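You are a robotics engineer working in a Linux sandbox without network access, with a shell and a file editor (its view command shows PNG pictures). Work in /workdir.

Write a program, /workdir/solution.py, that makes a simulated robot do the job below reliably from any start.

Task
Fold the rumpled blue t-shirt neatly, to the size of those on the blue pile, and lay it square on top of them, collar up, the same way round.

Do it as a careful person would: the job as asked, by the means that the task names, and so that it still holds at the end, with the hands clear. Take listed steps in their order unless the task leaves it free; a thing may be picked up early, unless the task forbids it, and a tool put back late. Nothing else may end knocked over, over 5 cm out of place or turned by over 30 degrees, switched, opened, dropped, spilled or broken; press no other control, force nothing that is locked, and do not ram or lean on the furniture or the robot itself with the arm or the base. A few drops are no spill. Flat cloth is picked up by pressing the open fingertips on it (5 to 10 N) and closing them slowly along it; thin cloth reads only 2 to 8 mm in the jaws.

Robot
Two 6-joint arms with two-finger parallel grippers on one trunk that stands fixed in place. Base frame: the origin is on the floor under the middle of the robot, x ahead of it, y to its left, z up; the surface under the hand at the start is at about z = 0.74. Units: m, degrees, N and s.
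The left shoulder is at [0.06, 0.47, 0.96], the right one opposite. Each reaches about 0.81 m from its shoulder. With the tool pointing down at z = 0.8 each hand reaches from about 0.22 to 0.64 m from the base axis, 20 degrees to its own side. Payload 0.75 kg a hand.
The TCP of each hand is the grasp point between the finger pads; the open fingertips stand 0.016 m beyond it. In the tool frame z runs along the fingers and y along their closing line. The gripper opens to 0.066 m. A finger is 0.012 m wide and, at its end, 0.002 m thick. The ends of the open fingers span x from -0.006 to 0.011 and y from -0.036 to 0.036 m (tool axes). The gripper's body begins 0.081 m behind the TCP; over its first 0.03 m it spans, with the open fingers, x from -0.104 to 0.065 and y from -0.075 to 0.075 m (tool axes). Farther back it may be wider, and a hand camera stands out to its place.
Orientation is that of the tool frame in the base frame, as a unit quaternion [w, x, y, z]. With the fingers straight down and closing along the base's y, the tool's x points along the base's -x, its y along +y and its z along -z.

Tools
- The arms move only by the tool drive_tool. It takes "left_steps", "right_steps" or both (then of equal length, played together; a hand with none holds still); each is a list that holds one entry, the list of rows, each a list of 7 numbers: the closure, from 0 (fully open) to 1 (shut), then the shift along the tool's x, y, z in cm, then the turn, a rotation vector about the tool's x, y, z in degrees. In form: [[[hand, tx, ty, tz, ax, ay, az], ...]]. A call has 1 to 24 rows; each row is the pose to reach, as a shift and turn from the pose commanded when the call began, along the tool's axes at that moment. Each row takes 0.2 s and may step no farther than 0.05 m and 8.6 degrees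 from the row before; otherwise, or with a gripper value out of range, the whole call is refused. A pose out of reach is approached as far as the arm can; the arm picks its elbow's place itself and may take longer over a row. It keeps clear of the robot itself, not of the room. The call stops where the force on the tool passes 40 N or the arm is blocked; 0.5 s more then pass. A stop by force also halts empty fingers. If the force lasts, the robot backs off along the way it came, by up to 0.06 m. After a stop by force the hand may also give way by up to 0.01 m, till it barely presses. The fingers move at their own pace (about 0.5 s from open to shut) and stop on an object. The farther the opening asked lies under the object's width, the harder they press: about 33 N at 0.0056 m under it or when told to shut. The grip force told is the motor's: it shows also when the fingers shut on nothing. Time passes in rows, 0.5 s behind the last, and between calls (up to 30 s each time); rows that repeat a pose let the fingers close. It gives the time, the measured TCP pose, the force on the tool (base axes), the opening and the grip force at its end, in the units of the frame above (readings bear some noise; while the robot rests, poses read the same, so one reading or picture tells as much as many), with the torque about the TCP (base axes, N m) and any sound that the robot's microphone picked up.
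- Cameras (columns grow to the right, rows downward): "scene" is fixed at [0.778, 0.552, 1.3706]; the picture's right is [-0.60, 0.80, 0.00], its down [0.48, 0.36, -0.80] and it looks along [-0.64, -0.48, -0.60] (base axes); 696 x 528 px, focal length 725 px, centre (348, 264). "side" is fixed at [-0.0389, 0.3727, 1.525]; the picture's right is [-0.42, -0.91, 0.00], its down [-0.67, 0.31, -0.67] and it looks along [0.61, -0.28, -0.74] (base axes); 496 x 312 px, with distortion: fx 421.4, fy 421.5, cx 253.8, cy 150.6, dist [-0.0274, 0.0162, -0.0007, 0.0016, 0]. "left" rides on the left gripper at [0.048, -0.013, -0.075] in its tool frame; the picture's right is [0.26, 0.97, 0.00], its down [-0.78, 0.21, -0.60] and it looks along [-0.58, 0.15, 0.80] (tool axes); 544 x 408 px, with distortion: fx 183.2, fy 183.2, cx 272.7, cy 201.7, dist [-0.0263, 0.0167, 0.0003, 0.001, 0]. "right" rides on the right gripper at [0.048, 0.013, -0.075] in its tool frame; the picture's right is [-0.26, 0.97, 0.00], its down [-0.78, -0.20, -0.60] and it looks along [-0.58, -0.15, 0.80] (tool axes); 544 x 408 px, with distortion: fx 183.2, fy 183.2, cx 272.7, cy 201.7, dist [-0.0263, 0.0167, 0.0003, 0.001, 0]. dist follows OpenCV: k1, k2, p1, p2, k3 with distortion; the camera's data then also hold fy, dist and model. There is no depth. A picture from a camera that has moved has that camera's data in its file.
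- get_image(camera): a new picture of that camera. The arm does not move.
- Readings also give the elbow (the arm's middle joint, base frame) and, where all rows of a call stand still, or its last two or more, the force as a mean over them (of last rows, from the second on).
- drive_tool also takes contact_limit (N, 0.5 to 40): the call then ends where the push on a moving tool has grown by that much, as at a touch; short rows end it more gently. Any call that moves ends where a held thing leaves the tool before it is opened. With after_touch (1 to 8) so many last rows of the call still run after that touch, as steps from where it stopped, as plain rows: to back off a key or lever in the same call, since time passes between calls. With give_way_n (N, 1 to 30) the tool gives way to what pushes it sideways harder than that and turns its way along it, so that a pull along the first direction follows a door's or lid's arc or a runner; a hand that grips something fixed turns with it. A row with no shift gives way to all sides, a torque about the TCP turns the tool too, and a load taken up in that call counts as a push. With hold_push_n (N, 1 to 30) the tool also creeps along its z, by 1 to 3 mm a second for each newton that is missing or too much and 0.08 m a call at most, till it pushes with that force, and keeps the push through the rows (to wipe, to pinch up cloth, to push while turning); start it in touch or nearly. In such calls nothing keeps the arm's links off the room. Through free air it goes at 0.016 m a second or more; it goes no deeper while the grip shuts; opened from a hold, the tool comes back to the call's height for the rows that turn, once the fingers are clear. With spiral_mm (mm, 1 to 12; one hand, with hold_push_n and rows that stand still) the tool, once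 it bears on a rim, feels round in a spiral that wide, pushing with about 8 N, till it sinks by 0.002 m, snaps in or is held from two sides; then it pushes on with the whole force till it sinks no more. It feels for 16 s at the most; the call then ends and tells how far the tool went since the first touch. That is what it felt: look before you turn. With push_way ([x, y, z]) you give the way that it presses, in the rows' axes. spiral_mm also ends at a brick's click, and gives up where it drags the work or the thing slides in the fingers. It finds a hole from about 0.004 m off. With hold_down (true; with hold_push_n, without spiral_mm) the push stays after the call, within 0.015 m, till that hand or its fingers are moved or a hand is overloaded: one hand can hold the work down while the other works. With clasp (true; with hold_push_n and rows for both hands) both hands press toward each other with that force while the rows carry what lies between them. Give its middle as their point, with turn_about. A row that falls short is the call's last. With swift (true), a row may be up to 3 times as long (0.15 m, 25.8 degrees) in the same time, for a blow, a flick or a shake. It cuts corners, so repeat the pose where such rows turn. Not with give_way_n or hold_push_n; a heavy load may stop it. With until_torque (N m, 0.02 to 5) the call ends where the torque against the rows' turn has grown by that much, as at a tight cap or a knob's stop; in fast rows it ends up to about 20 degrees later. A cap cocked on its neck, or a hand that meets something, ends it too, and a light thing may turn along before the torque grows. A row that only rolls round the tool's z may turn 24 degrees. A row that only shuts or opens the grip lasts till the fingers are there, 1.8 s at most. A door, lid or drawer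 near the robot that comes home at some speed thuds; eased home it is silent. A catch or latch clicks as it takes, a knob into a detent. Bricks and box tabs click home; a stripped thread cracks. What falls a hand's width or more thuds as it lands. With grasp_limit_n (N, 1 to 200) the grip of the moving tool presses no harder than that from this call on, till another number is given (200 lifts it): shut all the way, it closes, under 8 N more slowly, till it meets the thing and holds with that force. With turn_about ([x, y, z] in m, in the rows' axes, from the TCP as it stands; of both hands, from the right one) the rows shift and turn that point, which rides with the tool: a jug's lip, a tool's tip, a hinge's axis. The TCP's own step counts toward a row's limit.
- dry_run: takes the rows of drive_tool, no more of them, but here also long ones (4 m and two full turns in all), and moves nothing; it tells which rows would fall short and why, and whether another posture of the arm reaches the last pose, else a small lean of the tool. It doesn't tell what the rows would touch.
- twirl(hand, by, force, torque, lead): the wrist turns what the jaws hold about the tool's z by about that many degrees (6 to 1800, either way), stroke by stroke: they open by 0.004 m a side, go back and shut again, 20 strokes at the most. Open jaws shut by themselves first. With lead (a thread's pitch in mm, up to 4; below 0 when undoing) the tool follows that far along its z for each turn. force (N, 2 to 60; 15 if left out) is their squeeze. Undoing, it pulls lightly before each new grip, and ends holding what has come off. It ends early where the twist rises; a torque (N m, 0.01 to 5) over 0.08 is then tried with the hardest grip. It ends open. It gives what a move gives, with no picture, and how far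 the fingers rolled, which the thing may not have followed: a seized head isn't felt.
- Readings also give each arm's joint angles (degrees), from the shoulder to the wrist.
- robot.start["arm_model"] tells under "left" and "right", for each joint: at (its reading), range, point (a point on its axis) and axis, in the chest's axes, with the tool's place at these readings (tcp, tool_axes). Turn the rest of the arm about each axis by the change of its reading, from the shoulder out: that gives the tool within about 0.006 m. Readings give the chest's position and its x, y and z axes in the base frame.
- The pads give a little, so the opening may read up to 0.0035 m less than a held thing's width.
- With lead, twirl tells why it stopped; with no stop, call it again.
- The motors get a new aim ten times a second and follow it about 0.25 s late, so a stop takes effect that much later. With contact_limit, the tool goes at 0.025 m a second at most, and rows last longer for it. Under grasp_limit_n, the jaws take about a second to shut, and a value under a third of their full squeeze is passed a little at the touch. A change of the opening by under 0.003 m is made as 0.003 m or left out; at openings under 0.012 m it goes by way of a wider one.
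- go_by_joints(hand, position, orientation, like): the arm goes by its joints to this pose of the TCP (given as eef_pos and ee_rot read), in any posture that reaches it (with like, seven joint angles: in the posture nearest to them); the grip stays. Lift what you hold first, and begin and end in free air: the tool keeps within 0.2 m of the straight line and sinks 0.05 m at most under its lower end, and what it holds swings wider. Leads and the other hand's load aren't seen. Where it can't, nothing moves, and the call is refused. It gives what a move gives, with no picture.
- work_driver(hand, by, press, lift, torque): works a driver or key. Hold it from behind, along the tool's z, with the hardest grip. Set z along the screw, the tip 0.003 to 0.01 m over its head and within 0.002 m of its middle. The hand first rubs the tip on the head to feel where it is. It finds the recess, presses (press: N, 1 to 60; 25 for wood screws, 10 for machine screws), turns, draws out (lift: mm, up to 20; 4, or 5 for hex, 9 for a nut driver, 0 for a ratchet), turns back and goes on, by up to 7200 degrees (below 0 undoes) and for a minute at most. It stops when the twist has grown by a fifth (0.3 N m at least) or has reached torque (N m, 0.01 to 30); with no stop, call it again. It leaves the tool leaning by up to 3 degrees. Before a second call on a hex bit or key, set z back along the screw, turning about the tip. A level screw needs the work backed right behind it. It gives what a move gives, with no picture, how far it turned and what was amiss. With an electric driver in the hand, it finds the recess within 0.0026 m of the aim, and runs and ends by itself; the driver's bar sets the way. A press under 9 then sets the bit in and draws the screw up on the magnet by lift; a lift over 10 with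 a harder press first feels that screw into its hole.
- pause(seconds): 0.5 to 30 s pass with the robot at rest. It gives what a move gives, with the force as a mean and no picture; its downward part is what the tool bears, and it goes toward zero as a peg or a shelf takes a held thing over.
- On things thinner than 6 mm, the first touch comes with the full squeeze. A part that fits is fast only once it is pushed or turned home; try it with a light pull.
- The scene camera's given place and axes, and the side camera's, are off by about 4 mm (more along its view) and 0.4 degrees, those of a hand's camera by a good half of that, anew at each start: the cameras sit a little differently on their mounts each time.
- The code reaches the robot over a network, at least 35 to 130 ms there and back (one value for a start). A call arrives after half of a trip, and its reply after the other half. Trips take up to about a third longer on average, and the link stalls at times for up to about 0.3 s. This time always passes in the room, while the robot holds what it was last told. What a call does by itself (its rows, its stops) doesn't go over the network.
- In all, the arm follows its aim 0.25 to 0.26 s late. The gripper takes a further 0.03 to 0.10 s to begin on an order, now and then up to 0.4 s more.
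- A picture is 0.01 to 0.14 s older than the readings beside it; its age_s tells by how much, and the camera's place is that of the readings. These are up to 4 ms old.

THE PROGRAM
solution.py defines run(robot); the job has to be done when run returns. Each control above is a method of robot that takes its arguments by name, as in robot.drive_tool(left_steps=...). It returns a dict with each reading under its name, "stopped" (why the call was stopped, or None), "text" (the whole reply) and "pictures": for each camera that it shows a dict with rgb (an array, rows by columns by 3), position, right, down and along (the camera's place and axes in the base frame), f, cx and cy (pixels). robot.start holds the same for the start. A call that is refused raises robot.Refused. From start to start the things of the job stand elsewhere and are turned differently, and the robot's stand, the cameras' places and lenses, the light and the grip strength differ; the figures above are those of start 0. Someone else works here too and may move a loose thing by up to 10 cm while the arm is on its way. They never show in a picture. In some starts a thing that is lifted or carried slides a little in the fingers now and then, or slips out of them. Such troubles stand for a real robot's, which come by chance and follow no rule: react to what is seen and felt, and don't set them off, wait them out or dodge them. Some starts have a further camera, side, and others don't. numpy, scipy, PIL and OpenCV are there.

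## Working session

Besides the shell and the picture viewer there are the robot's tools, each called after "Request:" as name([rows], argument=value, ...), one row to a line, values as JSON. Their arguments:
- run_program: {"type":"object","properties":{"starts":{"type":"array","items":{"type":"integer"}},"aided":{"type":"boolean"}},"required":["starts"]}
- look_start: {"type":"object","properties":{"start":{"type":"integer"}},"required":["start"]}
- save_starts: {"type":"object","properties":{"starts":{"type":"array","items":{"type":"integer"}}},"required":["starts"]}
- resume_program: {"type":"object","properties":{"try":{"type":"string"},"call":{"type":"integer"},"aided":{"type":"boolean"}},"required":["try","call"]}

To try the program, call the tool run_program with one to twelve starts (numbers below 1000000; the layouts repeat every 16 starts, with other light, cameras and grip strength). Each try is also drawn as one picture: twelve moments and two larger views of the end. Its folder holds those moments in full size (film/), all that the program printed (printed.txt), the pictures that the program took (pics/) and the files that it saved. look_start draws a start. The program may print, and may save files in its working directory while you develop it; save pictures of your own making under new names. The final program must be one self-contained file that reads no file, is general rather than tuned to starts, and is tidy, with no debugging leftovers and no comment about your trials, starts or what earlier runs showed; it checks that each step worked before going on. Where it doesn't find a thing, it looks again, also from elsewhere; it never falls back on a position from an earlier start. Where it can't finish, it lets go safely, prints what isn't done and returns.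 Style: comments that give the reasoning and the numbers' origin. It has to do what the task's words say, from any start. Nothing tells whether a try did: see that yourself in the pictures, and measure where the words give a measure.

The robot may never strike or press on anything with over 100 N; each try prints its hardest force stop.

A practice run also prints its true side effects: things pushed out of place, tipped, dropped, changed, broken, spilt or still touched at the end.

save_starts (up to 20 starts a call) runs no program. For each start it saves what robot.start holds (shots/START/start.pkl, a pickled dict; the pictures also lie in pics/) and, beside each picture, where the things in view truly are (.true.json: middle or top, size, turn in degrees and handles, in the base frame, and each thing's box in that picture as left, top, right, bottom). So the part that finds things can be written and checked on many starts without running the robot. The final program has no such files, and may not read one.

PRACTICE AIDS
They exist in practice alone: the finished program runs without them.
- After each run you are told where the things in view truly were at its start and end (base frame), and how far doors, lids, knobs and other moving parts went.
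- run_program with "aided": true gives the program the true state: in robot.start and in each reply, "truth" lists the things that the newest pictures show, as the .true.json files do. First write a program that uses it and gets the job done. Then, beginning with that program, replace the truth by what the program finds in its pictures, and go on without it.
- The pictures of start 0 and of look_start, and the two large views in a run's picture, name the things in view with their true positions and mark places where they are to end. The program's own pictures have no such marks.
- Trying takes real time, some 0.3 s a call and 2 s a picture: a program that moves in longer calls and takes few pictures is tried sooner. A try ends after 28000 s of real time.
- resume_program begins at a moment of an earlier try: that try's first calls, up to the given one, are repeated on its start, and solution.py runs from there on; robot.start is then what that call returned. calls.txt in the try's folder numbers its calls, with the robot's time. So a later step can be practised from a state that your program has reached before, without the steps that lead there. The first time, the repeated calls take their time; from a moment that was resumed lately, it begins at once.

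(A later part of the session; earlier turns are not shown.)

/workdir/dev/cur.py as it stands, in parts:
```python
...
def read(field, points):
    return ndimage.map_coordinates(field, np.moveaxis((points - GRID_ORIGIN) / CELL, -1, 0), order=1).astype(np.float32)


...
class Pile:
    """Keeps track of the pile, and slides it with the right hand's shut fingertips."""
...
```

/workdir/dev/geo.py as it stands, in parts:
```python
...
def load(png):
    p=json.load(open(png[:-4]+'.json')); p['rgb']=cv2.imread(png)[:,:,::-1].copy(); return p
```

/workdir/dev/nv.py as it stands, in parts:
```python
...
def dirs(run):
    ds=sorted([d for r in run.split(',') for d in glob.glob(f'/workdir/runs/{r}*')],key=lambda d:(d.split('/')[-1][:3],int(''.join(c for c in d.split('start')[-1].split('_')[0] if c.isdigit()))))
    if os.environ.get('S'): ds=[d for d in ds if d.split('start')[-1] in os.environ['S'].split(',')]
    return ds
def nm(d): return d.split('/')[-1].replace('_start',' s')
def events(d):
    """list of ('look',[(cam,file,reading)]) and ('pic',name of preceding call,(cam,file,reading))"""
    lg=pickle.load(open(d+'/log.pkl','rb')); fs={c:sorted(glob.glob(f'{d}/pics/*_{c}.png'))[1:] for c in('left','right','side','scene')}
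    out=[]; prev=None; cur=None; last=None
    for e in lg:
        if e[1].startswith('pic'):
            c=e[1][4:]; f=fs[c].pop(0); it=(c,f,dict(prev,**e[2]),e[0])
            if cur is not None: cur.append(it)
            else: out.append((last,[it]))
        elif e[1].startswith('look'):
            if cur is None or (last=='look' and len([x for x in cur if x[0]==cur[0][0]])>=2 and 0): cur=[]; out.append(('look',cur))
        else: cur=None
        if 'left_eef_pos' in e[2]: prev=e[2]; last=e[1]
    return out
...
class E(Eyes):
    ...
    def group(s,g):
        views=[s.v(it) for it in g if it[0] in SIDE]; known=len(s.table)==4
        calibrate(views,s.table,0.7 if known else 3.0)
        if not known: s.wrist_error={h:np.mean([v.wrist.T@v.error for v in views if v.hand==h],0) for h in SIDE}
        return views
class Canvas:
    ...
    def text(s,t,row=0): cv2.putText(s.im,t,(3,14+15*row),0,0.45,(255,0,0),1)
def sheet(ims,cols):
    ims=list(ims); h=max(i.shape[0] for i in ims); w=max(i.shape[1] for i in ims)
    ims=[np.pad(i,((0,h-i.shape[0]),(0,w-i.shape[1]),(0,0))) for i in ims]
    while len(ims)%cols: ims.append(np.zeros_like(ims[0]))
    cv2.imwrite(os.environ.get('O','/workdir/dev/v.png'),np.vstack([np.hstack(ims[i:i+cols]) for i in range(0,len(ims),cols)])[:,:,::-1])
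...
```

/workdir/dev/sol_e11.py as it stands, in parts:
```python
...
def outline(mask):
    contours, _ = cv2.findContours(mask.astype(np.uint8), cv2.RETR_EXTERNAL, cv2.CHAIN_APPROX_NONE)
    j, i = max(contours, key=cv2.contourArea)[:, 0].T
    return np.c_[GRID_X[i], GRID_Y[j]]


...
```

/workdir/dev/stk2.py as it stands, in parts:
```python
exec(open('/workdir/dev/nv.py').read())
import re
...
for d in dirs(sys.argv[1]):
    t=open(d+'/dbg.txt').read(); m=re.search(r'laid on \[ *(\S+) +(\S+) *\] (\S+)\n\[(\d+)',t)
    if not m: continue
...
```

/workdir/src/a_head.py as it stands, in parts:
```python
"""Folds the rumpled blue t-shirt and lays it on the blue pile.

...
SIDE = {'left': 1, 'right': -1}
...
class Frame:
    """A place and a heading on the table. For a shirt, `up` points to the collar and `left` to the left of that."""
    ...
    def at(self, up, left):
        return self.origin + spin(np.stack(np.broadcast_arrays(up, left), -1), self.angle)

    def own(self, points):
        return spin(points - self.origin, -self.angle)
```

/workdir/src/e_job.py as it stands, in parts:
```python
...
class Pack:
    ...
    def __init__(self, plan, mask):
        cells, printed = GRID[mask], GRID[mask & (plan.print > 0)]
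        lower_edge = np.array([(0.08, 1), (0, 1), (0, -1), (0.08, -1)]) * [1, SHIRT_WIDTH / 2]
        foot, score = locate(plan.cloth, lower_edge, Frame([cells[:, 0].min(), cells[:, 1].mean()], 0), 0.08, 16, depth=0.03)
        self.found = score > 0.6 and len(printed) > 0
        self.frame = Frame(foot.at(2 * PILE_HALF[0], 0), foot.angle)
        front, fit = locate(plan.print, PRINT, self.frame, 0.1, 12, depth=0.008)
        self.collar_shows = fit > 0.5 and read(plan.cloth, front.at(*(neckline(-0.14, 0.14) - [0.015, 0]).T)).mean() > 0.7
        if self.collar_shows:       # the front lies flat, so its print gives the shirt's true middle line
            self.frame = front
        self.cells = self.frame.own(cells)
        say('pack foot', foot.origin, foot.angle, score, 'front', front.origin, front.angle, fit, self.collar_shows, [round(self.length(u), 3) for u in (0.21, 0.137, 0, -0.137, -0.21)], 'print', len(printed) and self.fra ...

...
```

```bash
cd /workdir; cat > dev/ptrace.py <<'E'
exec(open('/workdir/dev/nv.py').read())
import re
np.set_printoptions(precision=3,suppress=True,linewidth=200)
for d in dirs(sys.argv[1]):
    t=open(d+'/dbg.txt').read()
    if 'push' not in t: continue
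    lg={e[0]:e for e in pickle.load(open(d+'/log.pkl','rb'))}; n=0; print(nm(d))
    for line in t.split('\n'):
        m=re.match(r'\[(\d+) ',line)
        if m: n=int(m.group(1))
        if line.startswith('push (array'): print('      ',re.sub(r'array|\s+',' ',line.split('goal')[0])[:70])
        m=re.match(r'pile \[ *(\S+) +(\S+) *\] (\S+) score (\S+)',line)
        if m:
            k=max(i for i in lg if i<=n+2 and lg[i][2].get('truth')); tr=lg[k][2]['truth']; b=sorted([x for x in tr if x['name'].startswith('folded')],key=lambda x:-x['centre'][2])
            f=Frame(np.array(m.groups()[:2],float),float(m.group(3)))
            print('  mine',f.origin,round(f.angle,1),m.group(4)[:4],' upper/lower in my frame',*[(f.own(np.array(x['centre'][:2])),round((x['yaw']+90-f.angle+90)%180-90,1)) for x in b])
        if line.startswith('pack foot') and 'True' in line:
            k=max(i for i in lg if i<=n+2 and lg[i][2].get('truth')); s=[x for x in lg[k][2]['truth'] if x['name']=='blue t-shirt'][0]; print('     ',line[:90],s['neck'],s['centre'])
E
python dev/ptrace.py 016
```

```text
016 s209
  mine [ 0.512 -0.352] 1.5 0.87  upper/lower in my frame
  mine [ 0.514 -0.352] 1.5 0.88  upper/lower in my frame
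       push ( ([0.1 , 0.143]),  ([ 0., -1.]), 0.049999999999999996) 
  mine [ 0.5  -0.41] -18.6 0.79  upper/lower in my frame (array([-0.004,  0.01 ]), -0.4) (array([0.011, 0.018]), -0.4)
       push ( ([-0.13 , -0.143]),  ([0., 1.]), 0.049999999999999996) 
  mine [ 0.525 -0.372] -38.0 0.87  upper/lower in my frame (array([-0.005,  0.008]), 0.0) (array([0.004, 0.012]), 2.0)
       push ( ([ 0.183, -0.09 ]),  ([-1., 0.]), 0.07999999999999999) 
  mine [ 0.498 -0.321] -56.2 0.83  upper/lower in my frame (array([-0.009,  0.003]), -0.8) (array([-0.002,  0.   ]), 1.2)
       push ( ([ 0.183, -0.09 ]),  ([-1., 0.]), 0.02) 
  mine [ 0.496 -0.315] -57.7 0.83  upper/lower in my frame (array([-0.008,  0.001]), -0.3) (array([-0.   , -0.002]), 1.7)
       push ( ([0.1 , 0.143]),  ([ 0., -1.]), 0.02) 
  mine [ 0.465 -0.326] -66.1 0.84  upper/lower in my frame (array([-0.007,  0.003]), 0.1) (array([0.004, 0.002]), 3.1)
       push ( ([-0.015, -0.143]),  ([0., 1.]), 0.02) 
  mine [ 0.471 -0.324] -65.7 0.85  upper/lower in my frame (array([-0.008,  0.001]), -0.3) (array([ 0.003, -0.003]), 1.7)
  mine [ 0.471 -0.324] -65.7 0.85  upper/lower in my frame
  mine [ 0.471 -0.324] -65.7 0.82  upper/lower in my frame
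      pack foot [0.316 0.125] -1.5 0.9644762 front [0.677 0.113] -3.0 0.6912584 True [0.367, 0.3 [0.663, 0.13, 0.742] [0.476, 0.133, 0.748]
       push ( ([ 0.071, -0.143]),  ([0., 1.]), 0.09999999999999999) 
  mine [ 0.529 -0.273] -37.3 0.70  upper/lower in my frame (array([-0.005,  0.005]), 1.3) (array([0.006, 0.005]), 1.3)
       push ( ([-0.13 , 0.143]),  ([ 0., -1.]), 0.07999999999999999) 
  mine [ 0.507 -0.344] 0.0 0.57  upper/lower in my frame (array([-0.003,  0.008]), 1.0) (array([0.016, 0.01 ]), 0.0)
016 s212
  mine [ 0.461 -0.344] 1.5 0.89  upper/lower in my frame
  mine [ 0.461 -0.344] 1.0 0.87  upper/lower in my frame
       push ( ([0.071, 0.143]),  ([ 0., -1.]), 0.07999999999999999) 
  mine [ 0.446 -0.418] -19.3 0.75  upper/lower in my frame (array([0.001, 0.   ]), -0.7) (array([0.013, 0.008]), -0.7)
       push ( ([-0.101, -0.143]),  ([0., 1.]), 0.07999999999999999) 
  mine [ 0.487 -0.355] -48.0 0.87  upper/lower in my frame (array([0.002, 0.002]), -1.0) (array([ 0.008, -0.002]), 1.0)
       push ( ([ 0.183, -0.09 ]),  ([-1., 0.]), 0.049999999999999996) 
  mine [ 0.477 -0.317] -57.6 0.88  upper/lower in my frame (array([ 0.002, -0.001]), -0.4) (array([ 0.006, -0.007]), 0.6)
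       push ( ([ 0.183, -0.09 ]),  ([-1., 0.]), 0.02) 
  mine [ 0.471 -0.306] -61.2 0.88  upper/lower in my frame (array([0.001, 0.   ]), -0.8) (array([ 0.006, -0.006]), 1.2)
  mine [ 0.471 -0.306] -61.2 0.86  upper/lower in my frame
  mine [ 0.471 -0.306] -61.2 0.80  upper/lower in my frame
      pack foot [0.278 0.157] -1.0 0.87504536 front [0.67  0.162] 0.0 0.7002706 True [0.38, 0.38 [0.659, 0.154, 0.742] [0.454, 0.159, 0.749]
  mine [ 0.472 -0.308] -61.2 0.80  upper/lower in my frame
      pack foot [0.31  0.156] -0.5 0.8978105 front [0.673 0.138] -5.0 0.7461756 True [0.375, 0.3 [0.66, 0.142, 0.742] [0.467, 0.152, 0.75]
       push ( ([ 0.014, -0.143]),  ([0., 1.]), 0.049999999999999996) 
  mine [ 0.502 -0.284] -57.0 0.69  upper/lower in my frame (array([ 0.003, -0.001]), -0.0) (array([ 0.007, -0.007]), 1.0)
       push ( ([-0.13 , 0.143]),  ([ 0., -1.]), 0.09999999999999999) 
  mine [ 0.455 -0.366] -7.1 0.46  upper/lower in my frame (array([-0.   , -0.005]), 1.1) (array([ 0.008, -0.008]), -0.9)
       push ( ([ 0.1 , -0.143]),  ([0., 1.]), 0.02) 
  mine [ 0.456 -0.351] 1.2 0.49  upper/lower in my frame (array([-0.001, -0.002]), 0.8) (array([0.009, 0.002]), -2.2)
016 s215
  mine [ 0.459 -0.286] 1.5 0.89  upper/lower in my frame
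  mine [ 0.459 -0.286] 1.5 0.89  upper/lower in my frame (array([ 0.003, -0.005]), -0.5)
       push ( ([0.071, 0.143]),  ([ 0., -1.]), 0.07999999999999999) 
  mine [ 0.449 -0.363] -20.3 0.89  upper/lower in my frame (array([ 0.001, -0.005]), 0.3) (array([0.014, 0.003]), -1.7)
       push ( ([-0.101, -0.143]),  ([0., 1.]), 0.06999999999999999) 
  mine [ 0.486 -0.307] -45.0 0.89  upper/lower in my frame (array([ 0.007, -0.003]), 0.0) (array([ 0.012, -0.008]), 1.0)
       push ( ([-0.183, 0.06 ]),  ([1., 0.]), 0.02) 
  mine [ 0.497 -0.319] -48.2 0.88  upper/lower in my frame (array([ 0.007, -0.004]), -0.8) (array([ 0.01 , -0.009]), 1.2)
       push ( ([0.071, 0.143]),  ([ 0., -1.]), 0.03) 
  mine [ 0.466 -0.337] -57.1 0.86  upper/lower in my frame (array([ 0.009, -0.004]), -0.9) (array([ 0.015, -0.005]), 2.1)
       push ( ([ 0.183, -0.09 ]),  ([-1., 0.]), 0.03) 
  mine [ 0.453 -0.301] -67.2 0.87  upper/lower in my frame (array([ 0.009, -0.003]), -0.8) (array([ 0.015, -0.008]), 3.2)
  mine [ 0.453 -0.301] -67.2 0.87  upper/lower in my frame (array([ 0.009, -0.003]), -0.8)
  mine [ 0.453 -0.301] -66.7 0.81  upper/lower in my frame (array([ 0.009, -0.003]), -1.3)
      pack foot [0.294 0.159] 0.0 0.91487783 front [0.663 0.145] -3.0 0.64239347 True [0.381, 0. [0.651, 0.147, 0.742] [0.461, 0.156, 0.748]
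  mine [ 0.453 -0.301] -66.7 0.80  upper/lower in my frame (array([ 0.009, -0.003]), -1.3)
      pack foot [0.306 0.157] 0.0 0.94193506 front [0.662 0.163] 1.5 0.6417947 True [0.348, 0.35 [0.645, 0.162, 0.742] [0.467, 0.152, 0.748]
       push ( ([ 0.1 , -0.143]),  ([0., 1.]), 0.049999999999999996) 
  mine [ 0.492 -0.266] -48.1 0.59  upper/lower in my frame (array([ 0.014, -0.011]), -0.9) (array([ 0.021, -0.016]), 0.1)
       push ( ([-0.101, 0.143]),  ([ 0., -1.]), 0.07999999999999999) 
  mine [ 0.448 -0.338] -14.4 0.64  upper/lower in my frame (array([ 0.009, -0.014]), -0.6) (array([ 0.021, -0.009]), -2.6)
       push ( ([ 0.071, -0.143]),  ([0., 1.]), 0.049999999999999996) 
  mine [ 0.451 -0.289] 1.5 0.67  upper/lower in my frame (array([ 0.008, -0.012]), -0.5) (array([ 0.023, -0.011]), -1.5)
016 s221
  mine [ 0.511 -0.346] 1.5 0.85  upper/lower in my frame
  mine [ 0.511 -0.346] 1.5 0.85  upper/lower in my frame
       push ( ([0.1 , 0.143]),  ([ 0., -1.]), 0.06) 
  mine [ 0.495 -0.409] -22.5 0.80  upper/lower in my frame (array([-0.001,  0.004]), -0.5) (array([0.013, 0.012]), -0.5)
       push ( ([-0.101, -0.143]),  ([0., 1.]), 0.049999999999999996) 
  mine [ 0.518 -0.374] -38.3 0.87  upper/lower in my frame (array([0.001, 0.003]), -0.7) (array([0.009, 0.006]), 1.3)
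       push ( ([ 0.183, -0.09 ]),  ([-1., 0.]), 0.07999999999999999) 
  mine [ 0.482 -0.313] -59.0 0.83  upper/lower in my frame (array([-0.   ,  0.001]), -0.0) (array([ 0.007, -0.003]), 1.0)
       push ( ([-0.101, -0.143]),  ([0., 1.]), 0.02) 
  mine [ 0.494 -0.309] -64.4 0.85  upper/lower in my frame (array([-0.002, -0.   ]), -0.6) (array([ 0.006, -0.006]), 2.4)
  mine [ 0.494 -0.309] -64.4 0.85  upper/lower in my frame
  mine [ 0.494 -0.309] -64.4 0.80  upper/lower in my frame
      pack foot [0.312 0.133] -1.0 0.9568888 front [0.664 0.135] -0.5 0.59214425 True [0.346, 0. [0.658, 0.145, 0.742] [0.475, 0.135, 0.748]
       push ( ([ 0.1 , -0.143]),  ([0., 1.]), 0.06) 
  mine [ 0.528 -0.272] -43.9 0.65  upper/lower in my frame (array([0.006, 0.001]), -0.1) (array([ 0.013, -0.002]), 0.9)
       push ( ([ 0.071, -0.143]),  ([0., 1.]), 0.02) 
  mine [ 0.535 -0.265] -40.3 0.65  upper/lower in my frame (array([0.005, 0.002]), 0.3) (array([ 0.013, -0.   ]), 1.3)
       push ( ([-0.13 , 0.143]),  ([ 0., -1.]), 0.07999999999999999) 
  mine [ 0.512 -0.341] -0.5 0.52  upper/lower in my frame (array([ 0.006, -0.002]), 1.5) (array([ 0.019, -0.001]), -1.5)
```

```bash
cd /workdir; python - <<'E'
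import cv2,numpy as np,json,glob
for s in (209,221): print(cv2.imread(f'runs/016_start{s}/film.png').shape)
for f in sorted(glob.glob('shots/*/pics/*right.true.json')+glob.glob('shots/*/*right*.true.json'))[:16]:
    t=json.load(open(f)); t=t if isinstance(t,list) else t.get('things',t)
    print(f.split('/')[1],[(x['centre'],x['yaw']) for x in t if 'folded' in x['name']])
E
cat > dev/stk3.py <<'E'
exec(open('/workdir/dev/nv.py').read())
import re
ims=[]
for d in dirs(sys.argv[1]):
    t=open(d+'/dbg.txt').read()
    if 'laid on' not in t: continue
    m=re.findall(r'\npile \[ *(\S+) +(\S+) *\] (\S+)',t)[-1]; cx,cy,a=map(float,m); L=[g for k,g in events(d) if k=='look' and g]; e=E(); e.group(L[0])
    f=Frame([cx,cy],a); V=e.group([it for it in L[-2]+L[-1] if it[0] in SIDE]); cv=Canvas(V,float(os.environ.get('Z',0.80)),f,(-0.27,0.23),(-0.2,0.2),0.0008,power=10)
    g=cv.im.astype(np.float32); b=cv2.GaussianBlur(g,(0,0),12); cv.im=np.clip(b+2.5*(g-b),0,255).astype(np.uint8)
    cv.line(f.at(*Pile(None,None).outline.T)); cv.text(nm(d)); ims.append(cv.im)
sheet(ims,int(sys.argv[2]))
E
python dev/stk3.py 016 4
```

```text
(1000, 1280, 3)
(1000, 1280, 3)
0 [([0.462, -0.291, 0.769], -89.0), ([0.48, -0.298, 0.749], -91.0)]
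1 []
10 []
11 [([0.462, -0.341, 0.769], -89.0)]
12 []
13 [([0.512, -0.341, 0.769], -89.0), ([0.53, -0.348, 0.749], -91.0)]
14 [([0.512, -0.341, 0.769], -89.0), ([0.53, -0.348, 0.749], -91.0)]
15 [([0.462, -0.291, 0.769], -89.0), ([0.48, -0.298, 0.749], -91.0)]
2 [([0.462, -0.291, 0.769], -89.0), ([0.48, -0.298, 0.749], -91.0)]
3 [([0.462, -0.291, 0.769], -89.0)]
4 [([0.462, -0.341, 0.769], -89.0), ([0.48, -0.348, 0.749], -91.0)]
5 [([0.462, -0.341, 0.769], -89.0), ([0.48, -0.348, 0.749], -91.0)]
6 [([0.462, -0.341, 0.769], -89.0), ([0.48, -0.348, 0.749], -91.0)]
7 [([0.462, -0.291, 0.769], -89.0), ([0.48, -0.298, 0.749], -91.0)]
8 [([0.462, -0.341, 0.769], -89.0), ([0.48, -0.348, 0.749], -91.0)]
9 [([0.462, -0.341, 0.769], -89.0)]
```

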